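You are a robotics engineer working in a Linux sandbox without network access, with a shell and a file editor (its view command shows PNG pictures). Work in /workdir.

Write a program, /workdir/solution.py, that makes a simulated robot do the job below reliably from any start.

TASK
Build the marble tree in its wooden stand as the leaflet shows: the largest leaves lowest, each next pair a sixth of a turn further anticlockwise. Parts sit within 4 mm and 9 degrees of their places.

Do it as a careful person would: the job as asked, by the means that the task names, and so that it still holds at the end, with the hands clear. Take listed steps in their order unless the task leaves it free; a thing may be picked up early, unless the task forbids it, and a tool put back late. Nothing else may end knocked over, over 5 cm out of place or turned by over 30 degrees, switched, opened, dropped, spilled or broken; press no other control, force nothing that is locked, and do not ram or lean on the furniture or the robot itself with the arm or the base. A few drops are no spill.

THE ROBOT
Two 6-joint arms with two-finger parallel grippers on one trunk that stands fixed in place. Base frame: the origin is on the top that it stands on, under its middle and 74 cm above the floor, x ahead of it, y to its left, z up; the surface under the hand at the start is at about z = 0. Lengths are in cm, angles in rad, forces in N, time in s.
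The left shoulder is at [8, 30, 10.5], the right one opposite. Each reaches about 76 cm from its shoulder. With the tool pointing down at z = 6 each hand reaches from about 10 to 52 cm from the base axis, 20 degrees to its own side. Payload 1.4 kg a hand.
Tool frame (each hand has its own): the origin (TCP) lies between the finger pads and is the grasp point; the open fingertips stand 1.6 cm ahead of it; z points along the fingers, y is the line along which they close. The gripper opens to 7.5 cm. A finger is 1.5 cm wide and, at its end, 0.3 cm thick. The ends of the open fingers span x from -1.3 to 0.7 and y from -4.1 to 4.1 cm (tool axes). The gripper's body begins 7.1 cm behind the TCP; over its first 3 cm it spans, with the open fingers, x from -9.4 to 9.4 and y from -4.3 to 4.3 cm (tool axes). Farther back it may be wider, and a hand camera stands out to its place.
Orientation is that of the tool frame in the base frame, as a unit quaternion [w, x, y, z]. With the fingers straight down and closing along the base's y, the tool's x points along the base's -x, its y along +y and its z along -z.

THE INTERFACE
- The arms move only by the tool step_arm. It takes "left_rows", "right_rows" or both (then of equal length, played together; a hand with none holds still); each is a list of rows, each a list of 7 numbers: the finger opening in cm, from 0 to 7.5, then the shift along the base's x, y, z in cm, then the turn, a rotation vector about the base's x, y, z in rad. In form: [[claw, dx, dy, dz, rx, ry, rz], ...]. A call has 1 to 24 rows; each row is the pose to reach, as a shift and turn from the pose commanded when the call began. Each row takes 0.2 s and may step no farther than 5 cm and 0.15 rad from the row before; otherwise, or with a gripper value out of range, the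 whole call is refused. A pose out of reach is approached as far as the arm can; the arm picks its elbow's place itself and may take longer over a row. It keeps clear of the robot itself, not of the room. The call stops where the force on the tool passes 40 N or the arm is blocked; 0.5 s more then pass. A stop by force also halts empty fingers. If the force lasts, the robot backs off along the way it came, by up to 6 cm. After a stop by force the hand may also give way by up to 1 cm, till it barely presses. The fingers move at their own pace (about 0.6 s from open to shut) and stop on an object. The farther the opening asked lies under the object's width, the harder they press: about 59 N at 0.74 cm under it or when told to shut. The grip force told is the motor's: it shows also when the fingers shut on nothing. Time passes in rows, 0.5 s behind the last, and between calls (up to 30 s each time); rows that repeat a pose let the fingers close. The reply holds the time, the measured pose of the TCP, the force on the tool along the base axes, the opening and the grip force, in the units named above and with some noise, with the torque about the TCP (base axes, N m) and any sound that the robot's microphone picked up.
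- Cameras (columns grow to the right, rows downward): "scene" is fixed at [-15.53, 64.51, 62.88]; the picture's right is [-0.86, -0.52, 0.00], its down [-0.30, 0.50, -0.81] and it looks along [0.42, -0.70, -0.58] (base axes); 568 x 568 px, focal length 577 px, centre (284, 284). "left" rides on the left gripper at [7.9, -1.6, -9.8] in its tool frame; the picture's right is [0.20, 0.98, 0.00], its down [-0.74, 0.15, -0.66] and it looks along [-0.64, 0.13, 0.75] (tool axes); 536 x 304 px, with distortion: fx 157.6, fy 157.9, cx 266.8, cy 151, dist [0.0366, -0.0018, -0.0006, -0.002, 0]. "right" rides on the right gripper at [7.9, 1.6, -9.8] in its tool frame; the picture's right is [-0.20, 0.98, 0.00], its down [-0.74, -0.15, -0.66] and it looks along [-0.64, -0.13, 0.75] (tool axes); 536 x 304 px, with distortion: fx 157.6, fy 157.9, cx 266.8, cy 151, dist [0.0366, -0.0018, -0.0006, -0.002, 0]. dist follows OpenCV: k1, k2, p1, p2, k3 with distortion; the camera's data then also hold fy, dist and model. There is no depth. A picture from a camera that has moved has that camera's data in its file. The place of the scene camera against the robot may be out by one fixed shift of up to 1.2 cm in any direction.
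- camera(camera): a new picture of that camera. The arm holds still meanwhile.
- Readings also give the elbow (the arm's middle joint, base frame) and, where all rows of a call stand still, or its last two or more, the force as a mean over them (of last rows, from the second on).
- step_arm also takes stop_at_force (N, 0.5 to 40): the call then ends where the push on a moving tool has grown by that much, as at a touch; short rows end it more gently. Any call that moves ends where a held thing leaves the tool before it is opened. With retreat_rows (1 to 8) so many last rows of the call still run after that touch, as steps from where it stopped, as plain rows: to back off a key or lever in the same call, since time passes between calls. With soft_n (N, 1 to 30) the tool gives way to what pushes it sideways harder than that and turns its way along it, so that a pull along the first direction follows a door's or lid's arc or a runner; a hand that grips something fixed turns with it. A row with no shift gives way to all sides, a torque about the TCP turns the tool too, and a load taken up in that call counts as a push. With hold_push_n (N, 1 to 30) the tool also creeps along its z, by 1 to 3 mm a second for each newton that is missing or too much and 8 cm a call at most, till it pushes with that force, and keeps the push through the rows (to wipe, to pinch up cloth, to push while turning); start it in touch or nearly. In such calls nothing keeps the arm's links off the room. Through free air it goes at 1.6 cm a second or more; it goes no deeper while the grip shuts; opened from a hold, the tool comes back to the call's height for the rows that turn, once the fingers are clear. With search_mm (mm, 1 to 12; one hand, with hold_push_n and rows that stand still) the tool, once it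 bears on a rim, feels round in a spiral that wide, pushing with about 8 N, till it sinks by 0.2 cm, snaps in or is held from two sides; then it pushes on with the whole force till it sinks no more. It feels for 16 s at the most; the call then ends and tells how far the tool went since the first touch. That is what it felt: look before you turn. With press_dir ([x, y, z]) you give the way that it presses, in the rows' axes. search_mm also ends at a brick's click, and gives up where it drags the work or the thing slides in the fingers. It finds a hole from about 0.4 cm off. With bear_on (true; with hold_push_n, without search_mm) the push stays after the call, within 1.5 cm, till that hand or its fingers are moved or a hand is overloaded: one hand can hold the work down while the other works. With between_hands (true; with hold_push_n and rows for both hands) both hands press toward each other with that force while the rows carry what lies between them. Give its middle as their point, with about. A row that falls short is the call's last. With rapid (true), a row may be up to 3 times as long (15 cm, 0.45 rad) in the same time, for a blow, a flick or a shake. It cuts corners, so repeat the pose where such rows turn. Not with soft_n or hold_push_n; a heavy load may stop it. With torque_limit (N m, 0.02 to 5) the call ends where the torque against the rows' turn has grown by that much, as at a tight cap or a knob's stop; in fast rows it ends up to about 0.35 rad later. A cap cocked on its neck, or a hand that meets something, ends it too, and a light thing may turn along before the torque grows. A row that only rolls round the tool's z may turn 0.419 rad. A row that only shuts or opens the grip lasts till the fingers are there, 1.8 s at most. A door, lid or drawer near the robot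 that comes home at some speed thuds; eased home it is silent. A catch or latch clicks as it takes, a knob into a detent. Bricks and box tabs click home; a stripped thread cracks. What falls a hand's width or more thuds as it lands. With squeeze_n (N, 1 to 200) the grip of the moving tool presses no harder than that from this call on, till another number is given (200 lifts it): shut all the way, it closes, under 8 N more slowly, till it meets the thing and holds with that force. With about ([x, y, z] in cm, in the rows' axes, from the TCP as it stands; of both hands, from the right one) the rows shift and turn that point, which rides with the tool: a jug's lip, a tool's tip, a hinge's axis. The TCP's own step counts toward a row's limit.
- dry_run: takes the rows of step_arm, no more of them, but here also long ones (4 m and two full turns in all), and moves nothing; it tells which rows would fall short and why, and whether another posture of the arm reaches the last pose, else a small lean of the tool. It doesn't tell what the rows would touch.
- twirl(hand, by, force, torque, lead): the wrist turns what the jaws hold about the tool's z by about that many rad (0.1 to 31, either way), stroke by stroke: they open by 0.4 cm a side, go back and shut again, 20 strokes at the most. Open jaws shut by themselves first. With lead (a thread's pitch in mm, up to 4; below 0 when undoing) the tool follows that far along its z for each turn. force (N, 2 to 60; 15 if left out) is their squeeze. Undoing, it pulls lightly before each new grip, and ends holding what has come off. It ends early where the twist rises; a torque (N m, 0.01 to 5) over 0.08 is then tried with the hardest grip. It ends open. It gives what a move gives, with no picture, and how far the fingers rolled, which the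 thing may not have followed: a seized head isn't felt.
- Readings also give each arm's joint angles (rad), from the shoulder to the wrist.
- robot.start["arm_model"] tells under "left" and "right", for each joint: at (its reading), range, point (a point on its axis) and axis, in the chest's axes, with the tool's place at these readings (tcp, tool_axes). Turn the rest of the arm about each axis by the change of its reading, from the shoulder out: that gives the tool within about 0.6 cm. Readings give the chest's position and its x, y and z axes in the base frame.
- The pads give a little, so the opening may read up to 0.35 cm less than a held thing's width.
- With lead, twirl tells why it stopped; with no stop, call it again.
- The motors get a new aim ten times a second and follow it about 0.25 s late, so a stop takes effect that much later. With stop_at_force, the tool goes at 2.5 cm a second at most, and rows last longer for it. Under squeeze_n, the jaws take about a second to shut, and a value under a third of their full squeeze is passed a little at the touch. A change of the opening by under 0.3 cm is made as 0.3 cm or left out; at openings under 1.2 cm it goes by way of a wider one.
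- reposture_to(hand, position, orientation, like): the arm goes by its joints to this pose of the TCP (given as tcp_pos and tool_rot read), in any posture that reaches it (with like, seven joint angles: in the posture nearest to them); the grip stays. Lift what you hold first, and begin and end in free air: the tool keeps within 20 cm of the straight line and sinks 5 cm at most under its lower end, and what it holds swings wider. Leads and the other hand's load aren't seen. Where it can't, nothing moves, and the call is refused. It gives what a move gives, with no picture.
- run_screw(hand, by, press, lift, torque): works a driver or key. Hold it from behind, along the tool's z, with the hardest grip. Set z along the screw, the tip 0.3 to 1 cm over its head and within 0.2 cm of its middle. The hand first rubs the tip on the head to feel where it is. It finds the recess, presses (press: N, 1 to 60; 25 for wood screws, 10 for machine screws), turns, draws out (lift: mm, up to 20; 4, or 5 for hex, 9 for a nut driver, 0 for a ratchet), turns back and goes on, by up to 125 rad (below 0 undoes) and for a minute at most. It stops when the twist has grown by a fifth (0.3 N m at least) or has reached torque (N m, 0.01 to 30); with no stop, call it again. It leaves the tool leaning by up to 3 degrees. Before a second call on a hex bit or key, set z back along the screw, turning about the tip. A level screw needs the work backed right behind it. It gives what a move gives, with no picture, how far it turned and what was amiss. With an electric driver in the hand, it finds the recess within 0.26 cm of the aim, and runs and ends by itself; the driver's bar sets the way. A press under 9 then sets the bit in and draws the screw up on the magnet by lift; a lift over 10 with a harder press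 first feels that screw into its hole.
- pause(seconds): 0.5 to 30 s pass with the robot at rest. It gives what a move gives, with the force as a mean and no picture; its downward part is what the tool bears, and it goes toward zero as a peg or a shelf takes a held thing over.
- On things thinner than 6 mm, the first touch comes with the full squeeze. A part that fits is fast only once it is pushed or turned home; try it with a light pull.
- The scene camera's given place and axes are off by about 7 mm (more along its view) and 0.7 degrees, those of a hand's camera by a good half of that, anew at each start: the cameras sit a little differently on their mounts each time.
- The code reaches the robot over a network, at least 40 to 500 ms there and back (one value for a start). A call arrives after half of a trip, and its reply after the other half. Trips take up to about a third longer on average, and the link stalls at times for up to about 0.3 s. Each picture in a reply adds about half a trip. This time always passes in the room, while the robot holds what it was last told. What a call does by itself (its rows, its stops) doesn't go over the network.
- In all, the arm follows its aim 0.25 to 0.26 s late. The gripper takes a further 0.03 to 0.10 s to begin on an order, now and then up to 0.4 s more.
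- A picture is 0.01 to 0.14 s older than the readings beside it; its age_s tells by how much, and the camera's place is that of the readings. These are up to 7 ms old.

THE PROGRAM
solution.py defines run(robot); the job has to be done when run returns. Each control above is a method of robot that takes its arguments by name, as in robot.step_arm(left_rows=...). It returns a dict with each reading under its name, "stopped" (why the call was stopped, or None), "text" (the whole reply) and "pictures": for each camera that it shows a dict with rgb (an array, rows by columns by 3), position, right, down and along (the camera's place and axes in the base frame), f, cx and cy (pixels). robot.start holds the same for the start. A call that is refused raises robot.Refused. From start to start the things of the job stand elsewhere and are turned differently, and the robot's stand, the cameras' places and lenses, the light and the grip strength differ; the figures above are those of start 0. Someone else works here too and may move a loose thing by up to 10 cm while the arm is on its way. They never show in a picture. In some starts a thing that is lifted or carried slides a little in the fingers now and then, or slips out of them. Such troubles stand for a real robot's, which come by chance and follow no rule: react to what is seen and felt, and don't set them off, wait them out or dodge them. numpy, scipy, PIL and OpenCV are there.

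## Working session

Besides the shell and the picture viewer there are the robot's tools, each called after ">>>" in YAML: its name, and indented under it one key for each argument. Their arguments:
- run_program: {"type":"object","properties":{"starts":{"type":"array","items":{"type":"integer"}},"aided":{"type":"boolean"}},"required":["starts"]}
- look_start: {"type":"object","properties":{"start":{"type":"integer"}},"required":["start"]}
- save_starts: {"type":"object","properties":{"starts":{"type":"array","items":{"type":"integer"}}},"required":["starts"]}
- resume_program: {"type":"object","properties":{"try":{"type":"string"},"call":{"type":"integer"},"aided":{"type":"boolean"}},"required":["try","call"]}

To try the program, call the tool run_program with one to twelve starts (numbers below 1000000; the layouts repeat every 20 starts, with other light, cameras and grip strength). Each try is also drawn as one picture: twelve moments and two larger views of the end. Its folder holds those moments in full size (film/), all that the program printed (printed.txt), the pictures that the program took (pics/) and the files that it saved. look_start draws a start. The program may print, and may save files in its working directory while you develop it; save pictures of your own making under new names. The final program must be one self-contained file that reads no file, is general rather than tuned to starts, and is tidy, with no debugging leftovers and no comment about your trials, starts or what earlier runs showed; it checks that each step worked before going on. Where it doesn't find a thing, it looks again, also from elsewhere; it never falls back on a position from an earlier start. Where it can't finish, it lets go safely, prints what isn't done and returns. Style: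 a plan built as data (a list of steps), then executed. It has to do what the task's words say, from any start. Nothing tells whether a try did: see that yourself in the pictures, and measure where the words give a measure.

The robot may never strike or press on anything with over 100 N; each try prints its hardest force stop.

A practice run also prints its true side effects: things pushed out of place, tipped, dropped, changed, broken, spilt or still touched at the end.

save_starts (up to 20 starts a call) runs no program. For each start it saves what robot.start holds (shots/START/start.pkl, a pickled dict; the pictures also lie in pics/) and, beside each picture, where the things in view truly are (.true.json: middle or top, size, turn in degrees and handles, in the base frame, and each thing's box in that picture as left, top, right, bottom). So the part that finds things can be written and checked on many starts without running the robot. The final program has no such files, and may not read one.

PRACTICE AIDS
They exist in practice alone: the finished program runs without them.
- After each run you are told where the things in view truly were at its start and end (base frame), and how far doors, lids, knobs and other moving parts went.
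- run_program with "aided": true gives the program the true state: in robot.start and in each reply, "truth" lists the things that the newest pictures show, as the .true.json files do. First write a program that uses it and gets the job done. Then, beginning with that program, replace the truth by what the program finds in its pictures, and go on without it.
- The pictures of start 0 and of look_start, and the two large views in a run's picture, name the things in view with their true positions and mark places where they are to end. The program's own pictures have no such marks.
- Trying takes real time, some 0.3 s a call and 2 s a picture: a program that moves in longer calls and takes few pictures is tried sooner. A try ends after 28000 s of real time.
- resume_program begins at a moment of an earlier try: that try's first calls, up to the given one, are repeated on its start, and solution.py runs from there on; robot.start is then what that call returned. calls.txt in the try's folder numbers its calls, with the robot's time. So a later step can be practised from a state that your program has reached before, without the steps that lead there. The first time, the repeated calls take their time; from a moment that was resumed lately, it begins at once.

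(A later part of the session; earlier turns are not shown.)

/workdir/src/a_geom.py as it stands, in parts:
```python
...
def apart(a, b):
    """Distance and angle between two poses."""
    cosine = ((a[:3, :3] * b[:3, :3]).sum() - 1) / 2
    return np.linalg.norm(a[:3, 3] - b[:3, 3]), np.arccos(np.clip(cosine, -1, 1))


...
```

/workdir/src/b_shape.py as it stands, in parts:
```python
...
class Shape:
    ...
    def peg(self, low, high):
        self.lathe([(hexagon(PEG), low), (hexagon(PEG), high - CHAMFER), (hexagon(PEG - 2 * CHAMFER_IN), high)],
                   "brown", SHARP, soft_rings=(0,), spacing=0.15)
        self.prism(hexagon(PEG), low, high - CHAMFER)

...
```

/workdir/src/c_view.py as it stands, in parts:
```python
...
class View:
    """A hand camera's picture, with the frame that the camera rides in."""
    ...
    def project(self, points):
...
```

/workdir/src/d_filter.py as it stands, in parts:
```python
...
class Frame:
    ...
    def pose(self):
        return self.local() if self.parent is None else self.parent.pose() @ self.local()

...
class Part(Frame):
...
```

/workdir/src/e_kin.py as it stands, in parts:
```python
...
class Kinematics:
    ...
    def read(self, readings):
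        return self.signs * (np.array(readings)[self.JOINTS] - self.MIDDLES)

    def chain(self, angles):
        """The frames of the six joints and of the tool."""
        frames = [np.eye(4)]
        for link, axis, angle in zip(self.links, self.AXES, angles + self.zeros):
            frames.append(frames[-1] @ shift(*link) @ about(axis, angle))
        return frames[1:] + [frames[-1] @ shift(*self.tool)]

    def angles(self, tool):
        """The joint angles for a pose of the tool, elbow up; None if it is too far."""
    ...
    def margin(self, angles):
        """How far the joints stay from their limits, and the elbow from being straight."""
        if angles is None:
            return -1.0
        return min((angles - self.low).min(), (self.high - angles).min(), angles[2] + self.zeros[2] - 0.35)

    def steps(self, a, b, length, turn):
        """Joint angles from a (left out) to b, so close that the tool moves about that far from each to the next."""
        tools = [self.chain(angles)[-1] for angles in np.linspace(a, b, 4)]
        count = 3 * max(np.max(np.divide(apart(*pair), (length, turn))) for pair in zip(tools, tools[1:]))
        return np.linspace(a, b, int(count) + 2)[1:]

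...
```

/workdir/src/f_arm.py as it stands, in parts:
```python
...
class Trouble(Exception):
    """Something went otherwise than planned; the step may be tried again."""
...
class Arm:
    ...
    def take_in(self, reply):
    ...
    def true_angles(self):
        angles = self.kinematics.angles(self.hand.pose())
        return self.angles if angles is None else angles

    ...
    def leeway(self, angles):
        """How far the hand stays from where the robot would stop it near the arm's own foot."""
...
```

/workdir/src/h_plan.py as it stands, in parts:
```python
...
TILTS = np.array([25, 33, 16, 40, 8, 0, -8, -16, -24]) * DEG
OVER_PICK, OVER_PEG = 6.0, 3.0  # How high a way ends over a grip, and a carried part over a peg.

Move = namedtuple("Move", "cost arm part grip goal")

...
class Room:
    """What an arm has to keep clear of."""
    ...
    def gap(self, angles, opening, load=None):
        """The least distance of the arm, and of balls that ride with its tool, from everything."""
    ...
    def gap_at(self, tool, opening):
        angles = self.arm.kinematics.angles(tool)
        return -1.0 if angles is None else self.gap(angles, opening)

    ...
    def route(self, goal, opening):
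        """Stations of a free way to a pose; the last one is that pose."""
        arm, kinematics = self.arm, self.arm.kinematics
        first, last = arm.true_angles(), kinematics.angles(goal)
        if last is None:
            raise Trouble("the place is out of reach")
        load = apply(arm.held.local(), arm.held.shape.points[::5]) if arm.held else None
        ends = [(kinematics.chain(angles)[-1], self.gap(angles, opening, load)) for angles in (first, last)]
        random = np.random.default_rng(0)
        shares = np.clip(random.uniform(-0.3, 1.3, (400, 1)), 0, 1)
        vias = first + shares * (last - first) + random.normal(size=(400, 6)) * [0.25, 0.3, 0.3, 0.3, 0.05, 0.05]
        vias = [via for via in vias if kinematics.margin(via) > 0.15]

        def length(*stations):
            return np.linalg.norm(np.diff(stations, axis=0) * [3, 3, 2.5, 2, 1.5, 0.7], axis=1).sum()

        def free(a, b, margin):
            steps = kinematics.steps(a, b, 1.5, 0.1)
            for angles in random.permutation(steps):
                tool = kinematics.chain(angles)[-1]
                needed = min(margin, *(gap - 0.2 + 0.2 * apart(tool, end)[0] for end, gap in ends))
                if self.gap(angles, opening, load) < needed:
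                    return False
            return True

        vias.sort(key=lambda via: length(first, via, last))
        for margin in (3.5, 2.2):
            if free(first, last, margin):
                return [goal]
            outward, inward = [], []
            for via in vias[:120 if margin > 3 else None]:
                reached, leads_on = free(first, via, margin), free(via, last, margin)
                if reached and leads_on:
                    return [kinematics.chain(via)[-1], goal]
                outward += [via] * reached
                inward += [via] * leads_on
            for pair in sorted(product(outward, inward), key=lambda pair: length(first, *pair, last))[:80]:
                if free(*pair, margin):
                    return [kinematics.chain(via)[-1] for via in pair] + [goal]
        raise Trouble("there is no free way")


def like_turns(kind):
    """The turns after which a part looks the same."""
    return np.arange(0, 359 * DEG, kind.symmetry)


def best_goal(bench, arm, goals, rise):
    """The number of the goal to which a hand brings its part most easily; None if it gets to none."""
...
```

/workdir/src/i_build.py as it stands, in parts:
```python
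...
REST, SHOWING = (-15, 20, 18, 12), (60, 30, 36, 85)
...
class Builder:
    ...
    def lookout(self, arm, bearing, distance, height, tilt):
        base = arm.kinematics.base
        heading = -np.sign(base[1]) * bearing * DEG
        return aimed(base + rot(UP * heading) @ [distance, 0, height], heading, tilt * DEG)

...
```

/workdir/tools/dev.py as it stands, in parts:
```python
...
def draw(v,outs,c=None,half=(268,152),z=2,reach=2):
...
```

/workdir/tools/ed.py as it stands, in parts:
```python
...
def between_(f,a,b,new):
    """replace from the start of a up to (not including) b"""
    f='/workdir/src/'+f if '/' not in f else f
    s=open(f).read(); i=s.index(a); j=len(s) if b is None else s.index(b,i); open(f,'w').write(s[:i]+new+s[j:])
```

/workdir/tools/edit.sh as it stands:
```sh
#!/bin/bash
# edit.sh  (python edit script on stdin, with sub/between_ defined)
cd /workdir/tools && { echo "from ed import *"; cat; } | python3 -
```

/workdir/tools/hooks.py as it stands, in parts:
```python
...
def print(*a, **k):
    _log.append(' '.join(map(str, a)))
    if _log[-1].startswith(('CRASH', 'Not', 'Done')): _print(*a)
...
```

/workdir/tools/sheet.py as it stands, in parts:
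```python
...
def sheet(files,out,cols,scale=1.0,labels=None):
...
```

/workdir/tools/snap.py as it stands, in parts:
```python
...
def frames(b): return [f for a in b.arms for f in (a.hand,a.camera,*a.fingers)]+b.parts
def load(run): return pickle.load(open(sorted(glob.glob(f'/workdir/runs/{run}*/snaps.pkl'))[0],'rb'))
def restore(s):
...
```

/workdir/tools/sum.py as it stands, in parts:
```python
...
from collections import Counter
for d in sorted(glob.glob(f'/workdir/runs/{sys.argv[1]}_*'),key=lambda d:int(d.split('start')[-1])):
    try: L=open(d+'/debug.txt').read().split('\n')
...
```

```bash
cd /workdir && tools/edit.sh <<'E'
sub('e_kin.py','''        """How far the joints stay from their limits, and the elbow from being straight."""
        if angles is None:
            return -1.0
        return min((angles - self.low).min(), (self.high - angles).min(), angles[2] + self.zeros[2] - 0.35)
''','''        """How far the joints stay from their limits, the elbow from being straight, and the wrist from the foot's axis."""
        if angles is None:
            return -1.0
        out = self.links[1][0] + np.sin(np.cumsum((angles + self.zeros)[1:4])) @ [link[2] for link in self.links[2:5]]
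        return min((angles - self.low).min(), (self.high - angles).min(), angles[2] + self.zeros[2] - 0.35, out / 20 - 0.15)
''')
E
cat > tools/t12.py <<'E'
from snap import *
run='022_start10'; C=pickle.load(open(f'runs/{run}/calls.pkl','rb')); b,_,_=restore(load(run)[-1]); r=C[-1][2]
for a in b.arms: a.take_in(r); print(a.side,a.hand.pose()[:3,3],a.angles,a.width)
B=Builder.__new__(Builder); B.bench=b; a=b.arms[1]; room=Room(b,a); g=B.lookout(a,*REST); K=a.kinematics
print('gap now',room.gap(a.true_angles(),1.5),'goal',room.gap_at(g,1.5),'lee',a.leeway(a.true_angles()))
print([round(room.gap(x,1.5),1) for x in K.steps(a.true_angles(),K.angles(g),1.5,.1)])
for n,k,r in C[-40:]:
    if 'right_rows' in k: print(n,len(k['right_rows']),r['right_tcp_pos'],K.read(r['right_joint angles']))
E
python3 tools/t12.py | sed 's/np.float64//g; s/[()]//g' | cut -c1-260
```

```text
left [21.76 -8.23 12.6 ] [-1.16  0.28  1.54  0.86  0.05  0.06] 2.7
right [ 11.07 -14.76  12.05] [ 1.9  -0.63  2.37  1.33  0.85  1.49] 1.5
gap now 3.777421088047193 goal 4.8 lee 3.7684843701464166
[2.7, 1.5, 0.3, -0.8, -2.0, -3.3, -4.5, -4.5, -3.4, -2.4, -1.6, -0.4, 0.5, 1.5, 2.8, 4.2, 4.8, 4.8, 4.8, 4.8, 4.8, 4.8]
148 21 [11.05, -14.83, 12.23] [ 1.9  -0.64  2.36  1.34  0.85  1.49]
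```

```bash
cd /workdir && tools/edit.sh <<'E'
between_('h_plan.py','        random = np.random.default_rng(0)','def like_turns','''
        def length(*stations):
            return np.linalg.norm(np.diff(stations, axis=0) * [3, 3, 2.5, 2, 1.5, 0.7], axis=1).sum()

        def free(postures, margin):
            for angles in RANDOM.permutation(postures):
                tool = kinematics.chain(angles)[-1]
                needed = min(margin, *(gap - 0.2 + 0.2 * apart(tool, end)[0] for end, gap in ends))
                if self.gap(angles, opening, load) < needed or kinematics.margin(angles) < 0:
                    return False
            return True

        def extended(ways, via, margin):
            """One of these ways led on to the via, or None."""
            for way in ways[:1] + sorted(ways[1:], key=lambda way: length(way[-1], via))[:2]:
                if free(kinematics.steps(way[-1], via, 1.5, 0.1), margin):
                    ways.append(way + [via])
                    return ways[-1]
            return None

        for margin, count in ((3.5, 150), (2.2, 400), (1.4, 800)):
            outward, inward = [[first]], [[last]]
            if extended(outward, last, margin):
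                return [goal]
            shares = np.clip(RANDOM.uniform(-0.3, 1.3, (count, 1)), 0, 1)
            vias = first + shares * (last - first) + RANDOM.normal(size=(count, 6)) * [0.25, 0.3, 0.3, 0.3, 0.15, 0.15]
            for via in sorted(vias, key=lambda via: length(first, via, last)):
                if kinematics.margin(via) > 0.15 and free([via], margin):
                    there, back = extended(outward, via, margin), extended(inward, via, margin)
                    if there and back:
                        return [kinematics.chain(angles)[-1] for angles in there[1:] + back[-2:0:-1]] + [goal]
        raise Trouble("there is no free way")


''')
sub('h_plan.py','''Move = namedtuple(''','''RANDOM = np.random.default_rng(0)

Move = namedtuple(''')
sub('h_plan.py','''carried part over a peg.

RANDOM''','''carried part over a peg.
RANDOM''')
E
cat >> tools/t12.py <<'E'
for k in range(5):
    t=time.time()
    try: R=room.route(g,1.5); print(len(R),[x[:3,3].round() for x in R],round(time.time()-t,1))
    except Trouble as e: print(e,time.time()-t)
E
python3 tools/t12.py | tail -5
```

```text
3 [array([ 14., -16.,  29.]), array([ 20., -23.,  23.]), array([ 25., -35.,  18.])] 0.7
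3 [array([ 13., -17.,  14.]), array([ 20., -20.,  20.]), array([ 25., -35.,  18.])] 2.6
3 [array([ 13., -16.,  15.]), array([ 21., -23.,  20.]), array([ 25., -35.,  18.])] 0.8
2 [array([ 16., -17.,  29.]), array([ 25., -35.,  18.])] 2.8
3 [array([ 11., -12.,  25.]), array([ 27., -18.,  37.]), array([ 25., -35.,  18.])] 1.1
```

```bash
cd /workdir; cat > tools/t13.py <<'E'
from snap import *
ims=[]
for run in ('022_start0','022_start1','022_start6'):
    C=pickle.load(open(f'runs/{run}/calls.pkl','rb')); S=load(run)
    for j,(n,k,r) in enumerate(C):
        if r['stopped']:
            h=[x for x in k if x.endswith('rows')][0][:-5]; print(run,n,r['stopped'],len(k[h+'_rows']),r[h+'_tcp_pos'],'from',C[j-1][2][h+'_tcp_pos'],r['time'],[l for l in r['text'].split('\n') if 'sound' in l or 'thud' in l])
            for i,s in enumerate(S):
                if s['n']>n:
                    got=[(c,p,t) for c,p,T in s['pics'] for t in T if t.get('tilt',0)>20 and t['name']=='trunk piece']
                    if got and len(ims)<(3 if run[-1]=='0' else 6):
                        c,p,t=got[0]; print('  look',i,c,t); b,arms,T=restore(s); v=View(p,b.arms[c=='right'].camera,b.arms[c=='right'].gains)
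                        ims.append(draw(v,[],v.project(np.array(t['centre'])),(50,35),4))
sheet(ims,'view/a.png',3)
E
python3 tools/t13.py | cut -c1-230; sed -n '/STOP 354/,+6p' runs/022_start6/debug.txt | cut -c1-170
```

```text
022_start0 29 stopped in row 4 (right hand): the held thing left the tool; the commanded pose is now the measured one 7 [28.41, -7.73, 9.1] from [28.59, -7.97, 8.38] 60.5 []
  look 8 right {'name': 'trunk piece', 'centre': [22.3, -5.9, 2.4], 'size': [2.8, 2.8, 3.7], 'yaw': -165.0, 'tilt': 110, 'foot_top_z': [-0.1, 4.8]}
  look 9 right {'name': 'trunk piece', 'centre': [22.3, -5.9, 2.4], 'size': [2.8, 2.8, 3.7], 'yaw': -165.0, 'tilt': 110, 'foot_top_z': [-0.1, 4.8]}
  look 10 left {'name': 'trunk piece', 'centre': [22.3, -5.9, 2.4], 'size': [2.8, 2.8, 3.7], 'yaw': -165.0, 'tilt': 110, 'foot_top_z': [-0.1, 4.8]}
022_start1 22 stopped in row 14 (right hand): the held thing left the tool; the commanded pose is now the measured one 14 [27.39, -10.38, 8.83] from [26.0, -33.38, 9.03] 38.0 []
022_start6 354 stopped in row 6 (left hand): the held thing left the tool; the commanded pose is now the measured one 19 [38.4, 19.62, 21.6] from [30.08, 28.51, 7.97] 560.1 ['heard: thud']
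   STOP 354 stopped in row 6 (left hand): the held thing left the tool; the commanded pose is now the measured one [[38.4, 19.62, 21.6], [-0.7, -0.7, -0.4]]
Trouble: the part has slipped out of the fingers.
  look#67 call356 l blu0.76 gre0.80 yel0.75 ora0.86 tru0.96 red1.00
      ABS [ 0.49  0.44 -0.01  0.8   0.19  0.  ]
  move left cost 1.62 at [38.18 23.54  0.39] tilt 40 heading -105 to [33.29 -8.77 16.03]
  look#68 call358 l red0.98
      ABS [ 0.48  0.52 -0.01  0.51  0.9   0.  ]
```

View /workdir/view/a.png

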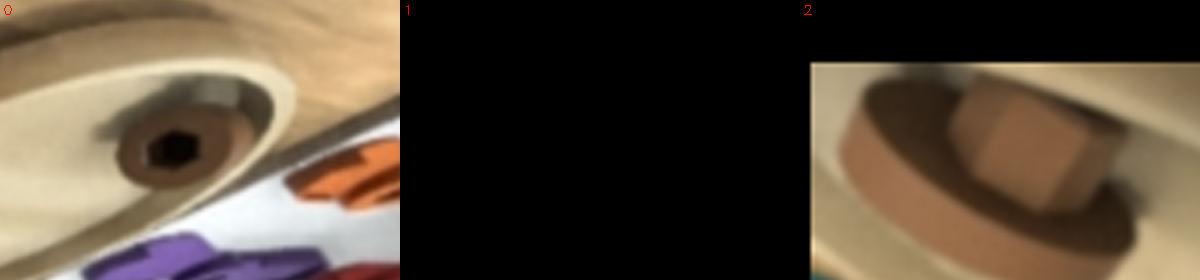

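```bash
cd /workdir
cat > tools/moved.py <<'E'
from snap import *
for d in sorted(glob.glob(f'runs/{sys.argv[1]}_*')):
    S=pickle.load(open(d+'/snaps.pkl','rb')); known=[]; out=[]
    st=json.load(open(sorted(glob.glob(f'shots/{int(d.split("start")[1])%20}/pics/*scene*.true.json'))[0])); st=st if isinstance(st,list) else st.get('things',st)
    for i,T in [(-1,st)]+[(i,[t for _,_,T in s['pics'] for t in T]) for i,s in enumerate(S)]:
        for t in T:
            if 'centre' in t and t['centre'][2]<2.6 and not any(k['name']==t['name'] and np.hypot(*np.subtract(k['centre'],t['centre'])[:2])<.6 for k in known):
                if i>=0 and sum(k['name']==t['name'] for k in known)>=(6 if t['name']=='trunk piece' else 1): out.append(f"{i}:{t['name'][:6]}{t['centre'][:2]}{t['yaw']}")
                known.append(t)
    print(d[5:],out[:5])
E
python3 tools/moved.py 022; python3 tools/moved.py 020 | grep 12
```

```text
022_start0 ['8:trunk [22.3, -5.9]-165.0']
022_start1 []
022_start10 ['30:blue l[25.7, 14.9]-93.0']
022_start12 []
022_start2 []
022_start5 ['33:trunk [18.5, -38.2]-97.0']
022_start6 ['67:red le[37.7, 23.1]-80.0']
022_start7 []
022_start8 []
022_start9 []
020_start12 []
```

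```bash
cd /workdir && ls && wc -l src/*.py
```

```text
mk.sh
pics
res.pkl
runs
shots
solution.py
src
start0
tools
view
   29 src/a2_const.py
   85 src/a_geom.py
  130 src/b_shape.py
  183 src/c_view.py
  185 src/d_filter.py
   88 src/e_kin.py
  193 src/f_arm.py
  150 src/g_bench.py
  161 src/h_plan.py
  391 src/i_build.py
 1595 total
```

```bash
cd /workdir && cat src/a_geom.py src/a2_const.py src/b_shape.py
```

```text
from collections import defaultdict, namedtuple
from functools import partial
from itertools import product

import cv2
import numpy as np
from scipy.spatial import ConvexHull, cKDTree
from scipy.spatial.distance import cdist
from scipy.spatial.transform import Rotation

DEG = np.pi / 180
UP = np.array([0.0, 0.0, 1.0])


# ---------------------------------------------------------------- geometry

def rot(vector):
    return cv2.Rodrigues(np.array(vector, float))[0]


def rotvec(matrix):
    return Rotation.from_matrix(matrix).as_rotvec()


def pose(matrix, position):
    out = np.eye(4)
    out[:3, :3], out[:3, 3] = matrix, position
    return out


def shift(x=0.0, y=0.0, z=0.0):
    return pose(np.eye(3), [x, y, z])


def upright(position, yaw):
    return pose(rot(UP * yaw), position)


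def twisted(twist):
    return pose(rot(twist[3:]), twist[:3])


def inv(frame):
    return pose(frame[:3, :3].T, -frame[:3, :3].T @ frame[:3, 3])


def apply(frame, points):
    return points @ frame[:3, :3].T + frame[:3, 3]


def unit(vectors):
    return vectors / np.maximum(np.linalg.norm(vectors, axis=-1, keepdims=True), 1e-12)


def wrap(angle, period=2 * np.pi):
    return (angle + period / 2) % period - period / 2


def yaw_of(frame):
    return np.arctan2(frame[1, 0] - frame[0, 1], frame[0, 0] + frame[1, 1])


def lean_of(frame):
    return np.arccos(np.clip(frame[2, 2], -1, 1))


def apart(a, b):
    """Distance and angle between two poses."""
    cosine = ((a[:3, :3] * b[:3, :3]).sum() - 1) / 2
    return np.linalg.norm(a[:3, 3] - b[:3, 3]), np.arccos(np.clip(cosine, -1, 1))


def between(a, b, share):
    turn = rot(share * rotvec(b[:3, :3] @ a[:3, :3].T))
    return pose(turn @ a[:3, :3], a[:3, 3] + share * (b[:3, 3] - a[:3, 3]))


def ring(radius, sides=32, phase=0.0):
    angles = phase + np.arange(sides) * 2 * np.pi / sides
    return radius * np.c_[np.cos(angles), np.sin(angles)]


def hexagon(across_flats):
    return ring(across_flats / np.sqrt(3), 6, np.pi / 6)


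# ---------------------------------------------------------------- the kit (cm)

LEAVES = ["purple", "blue", "green", "yellow", "orange", "red"]  # largest first
HUB, HUB_HEIGHT, HOLE = 1.4, 1.2, 1.25
PEG, CHAMFER, CHAMFER_IN = 1.2, 0.2, 0.11
TRUNK_BODY, TRUNK_TOP = 1.4, 3.7
STAND_RADIUS, STAND_INNER, STAND_RIM, STAND_FLOOR = 9.57, 9.1, 2.45, 1.2
STAND_SEAT, STAND_TOP = 1.6, 2.7
WING_PLATE, WING_WALL = 0.28, 1.0
LARGEST_WING = [(0.9, 1.3), (1.95, 1.6), (3.9, 2.18), (4.7, 2.35), (5.5, 2.33), (6.25, 2.0), (7.0, 1.25), (7.72, 0)]
SMALLEST_WING = [(0.9, 1.15), (1.95, 1.3), (2.6, 1.39), (3.05, 1.42), (3.45, 1.35), (3.9, 1.1), (4.3, 0.6), (4.72, 0)]
BUD_PROFILE = [(1.4, 0), (1.42, 1.4), (1.67, 2.0), (1.55, 2.55), (1.1, 3.15), (0.6, 3.7), (0.15, 4.1)]
TRAY_FLOOR = 0.4
FINGER_BACK, FINGER_END = 0.7, 1.6
FINGER_SECTIONS = [(-5.3, -9.6, 2.5, 2.0), (-3.2, -5.4, 1.5, 0.8), (-1.35, -3.5, 0.68, 0.1), (1.6, -0.55, 0.16, 0.1)]

# Colour: (hue, its tolerance, least and greatest saturation).
COLOURS = {
    "purple": (268, 22, 0.22, 1.1), "blue": (218, 20, 0.3, 1.1), "green": (135, 28, 0.28, 1.1),
    "yellow": (50, 9, 0.5, 1.1), "orange": (22, 10, 0.55, 1.1), "red": (0, 12, 0.4, 1.1),
    "wood": (40, 14, 0.1, 0.44), "table": (34, 12, 0.3, 0.72),
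}
# Weak colours take on what is near them, so each is told by three limits. A limit weighs a pixel's redness,
# blueness and brightness (logarithms), then how these stand out from its surroundings, and adds a constant.
WEAK_COLOURS = {
    "brown": [(-25, -8, -4.8, -13, -11, 4, 10.5), (23, 11, -8.3, 29, 5, -13.5, 0.2), (5.7, -6.5, 2, 31, 1, 0, -1.3)],
    "pink": [(14, 20, 0, 23, 19, 0, -4), (11, -24, 1, 32, -23, 6, 2.4), (-15, 20, 0, -10, 9, 2, 10)],
}

# ---------------------------------------------------------------- the parts' shapes

SHARP, SMOOTH, HOLLOW = range(3)


class Shape:
    """Points along a part's edges, and convex solids that tell what it hides."""

    def __init__(self):
        self.rows, self.solids = [], []

    def edge(self, a, b, face1, face2, kind, colour, spacing=0.2):
        length = np.linalg.norm(b - a)
        count = max(1, round(length / spacing))
        for t in (np.arange(count) + 0.5) / count:
            self.rows.append((a + t * (b - a), unit(b - a), face1, face2, kind, length / count, colour))

    def prism(self, outline, low, high):
        sides = np.roll(outline, -1, 0) - outline
        normals = unit(np.c_[sides[:, 1], -sides[:, 0], np.zeros(len(sides))])
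        walls = np.c_[normals, (normals[:, :2] * outline).sum(1)]
        self.solids.append(np.vstack([walls, [[0, 0, -1, -low], [0, 0, 1, high]]]))

    def lathe(self, levels, colour, sides=SMOOTH, soft_rings=(), spacing=0.2):
        """Edges of a body that is given as (outline, height) pairs from its foot on."""
        rings = [np.c_[outline, np.full(len(outline), z)] for outline, z in levels]
        bands = [unit(np.cross(np.roll(a, -1, 0) - a, b - a)) for a, b in zip(rings, rings[1:])]
        count = len(rings[0])
        faces = [np.tile(-UP, (count, 1))] + bands + [np.tile(UP, (count, 1))]
        for i in range(count):
            for k, points in enumerate(rings):
                a, b = points[i], points[(i + 1) % count]
                convex = np.cross(faces[k][i], faces[k + 1][i]) @ (b - a) < 0
                kind = SMOOTH if k in soft_rings else SHARP if convex else HOLLOW
                self.edge(a, b, faces[k][i], faces[k + 1][i], kind, colour, spacing)
            for k, band in enumerate(bands):
                if levels[k][1] != levels[k + 1][1]:
                    self.edge(rings[k][i], rings[k + 1][i], band[i - 1], band[i], sides, colour, spacing)

    def peg(self, low, high):
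        self.lathe([(hexagon(PEG), low), (hexagon(PEG), high - CHAMFER), (hexagon(PEG - 2 * CHAMFER_IN), high)],
                   "brown", SHARP, soft_rings=(0,), spacing=0.15)
        self.prism(hexagon(PEG), low, high - CHAMFER)

    def socket(self, height, face, colour):
        corners = np.c_[hexagon(HOLE), np.full(6, height)]
        for a, b in zip(corners, np.roll(corners, -1, 0)):
            self.edge(a, b, face, -unit((a + b) * [1, 1, 0]), SHARP, colour)

    def finish(self, footprint=None):
        self.footprint = footprint
        (self.points, self.tangents, self.face1, self.face2,
         self.kinds, self.lengths, self.colours) = map(np.array, zip(*self.rows))
        self.reach = np.linalg.norm(self.points, axis=1).max()
        self.planes, self.starts = np.vstack(self.solids), np.cumsum([0] + [len(solid) for solid in self.solids[:-1]])
        return self

    def hides(self, eye, points, beyond=1.0, swell=-0.02):
        """Which of the rays from the eye to the points pass through the part."""
        room = self.planes[:, 3] + swell - self.planes[:, :3] @ eye
        rate = (points - eye) @ self.planes[:, :3].T
        t = room / np.where(np.abs(rate) < 1e-9, 1e-9, rate)
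        enter = np.maximum.reduceat(np.where(rate < 0, t, 0), self.starts, axis=1)
        leave = np.minimum.reduceat(np.where(rate < 0, beyond, t), self.starts, axis=1)
        return (enter < np.minimum(leave, beyond)).any(1)


def stand_shape():
    shape = Shape()
    shape.lathe([(ring(STAND_RADIUS, 96), 0), (ring(STAND_RADIUS, 96), STAND_RIM),
                 (ring(STAND_INNER, 96), STAND_RIM), (ring(STAND_INNER, 96), STAND_FLOOR)], "wood",
                soft_rings=(3,), spacing=0.6)
    shape.peg(STAND_SEAT, STAND_TOP)
    inner, outer = ring(STAND_INNER + 0.2, 20), ring(STAND_RADIUS - 0.05, 20)
    for i in range(len(inner)):
        shape.prism(np.array([inner[i - 1], outer[i - 1], outer[i], inner[i]]), 0.1, STAND_RIM - 0.08)
    return shape.finish(ring(STAND_RADIUS))


def trunk_shape():
    shape = Shape()
    shape.lathe([(ring(HUB), 0), (ring(HUB), TRUNK_BODY)], "brown")
    shape.prism(ring(HUB), 0, TRUNK_BODY)
    shape.peg(TRUNK_BODY, TRUNK_TOP)
    return shape.finish(ring(HUB))


def bud_shape():
    shape = Shape()
    shape.lathe([(ring(r), z) for r, z in BUD_PROFILE], "pink", soft_rings=range(1, len(BUD_PROFILE)))
    shape.socket(0, -UP, "pink")
    for (r0, z0), (r1, z1) in zip(BUD_PROFILE, BUD_PROFILE[1:]):
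        shape.prism(ring(min(r0, r1)), z0, z1)
    return shape.finish(ring(max(BUD_PROFILE)[0]))


def leaf_shape(colour):
    size = LEAVES.index(colour) / (len(LEAVES) - 1)
    x, y = ((1 - size) * np.array(LARGEST_WING) + size * np.array(SMALLEST_WING)).T
    shape = Shape()
    shape.lathe([(ring(HUB), 0), (ring(HUB), HUB_HEIGHT)], colour)
    shape.prism(ring(HUB), 0, HUB_HEIGHT)
    shape.socket(HUB_HEIGHT, UP, colour)
    wing = np.vstack([np.c_[x, -y], np.c_[x, y][-2::-1]])
    for outline in (wing, -wing):
        shape.prism(outline, 0, WING_PLATE)
        for i, (a, b) in enumerate(zip(outline, outline[1:])):
            out = unit(np.array([b[1] - a[1], a[0] - b[0], 0]))
            walled = len(x) - 2 <= i < len(outline) - 2
            height = WING_WALL if walled else WING_PLATE
            if walled:
                shape.prism(np.array([a, b, b - 0.2 * out[:2], a - 0.2 * out[:2]]), 0, height)
            shape.edge(np.r_[a, height], np.r_[b, height], UP, out, SMOOTH, colour, 0.3)
            shape.edge(np.r_[a, 0], np.r_[b, 0], -UP, out, SMOOTH, colour, 0.3)
    return shape.finish(np.vstack([wing, -wing]))


def finger_shape(side):
    """A finger in the tool's axes, with its inner face at y = 0. Only its last 3 cm have edges."""
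    levels = [(np.array([(front, 0), (FINGER_BACK, 0), (FINGER_BACK, side * thick), (front, side * rib)])[::side], z)
              for z, front, thick, rib in FINGER_SECTIONS]
    shape = Shape()
    shape.lathe(levels[-2:], "dark", SMOOTH, (0, 1))
    shape.rows = [row for row in shape.rows if row[0][2] > levels[-2][1]]
    for pair in zip(levels, levels[1:]):
        planes = ConvexHull(np.vstack([np.c_[outline, np.full(4, z)] for outline, z in pair])).equations
        shape.solids.append(np.unique(planes.round(6), axis=0) * [1, 1, 1, -1])
    shape.prism(np.array([(-10, -4.5), (0.7, -4.5), (0.7, 3), (-10, 3)])[::side] * [1, side], -8.5, -5.3)
    return shape.finish()
```

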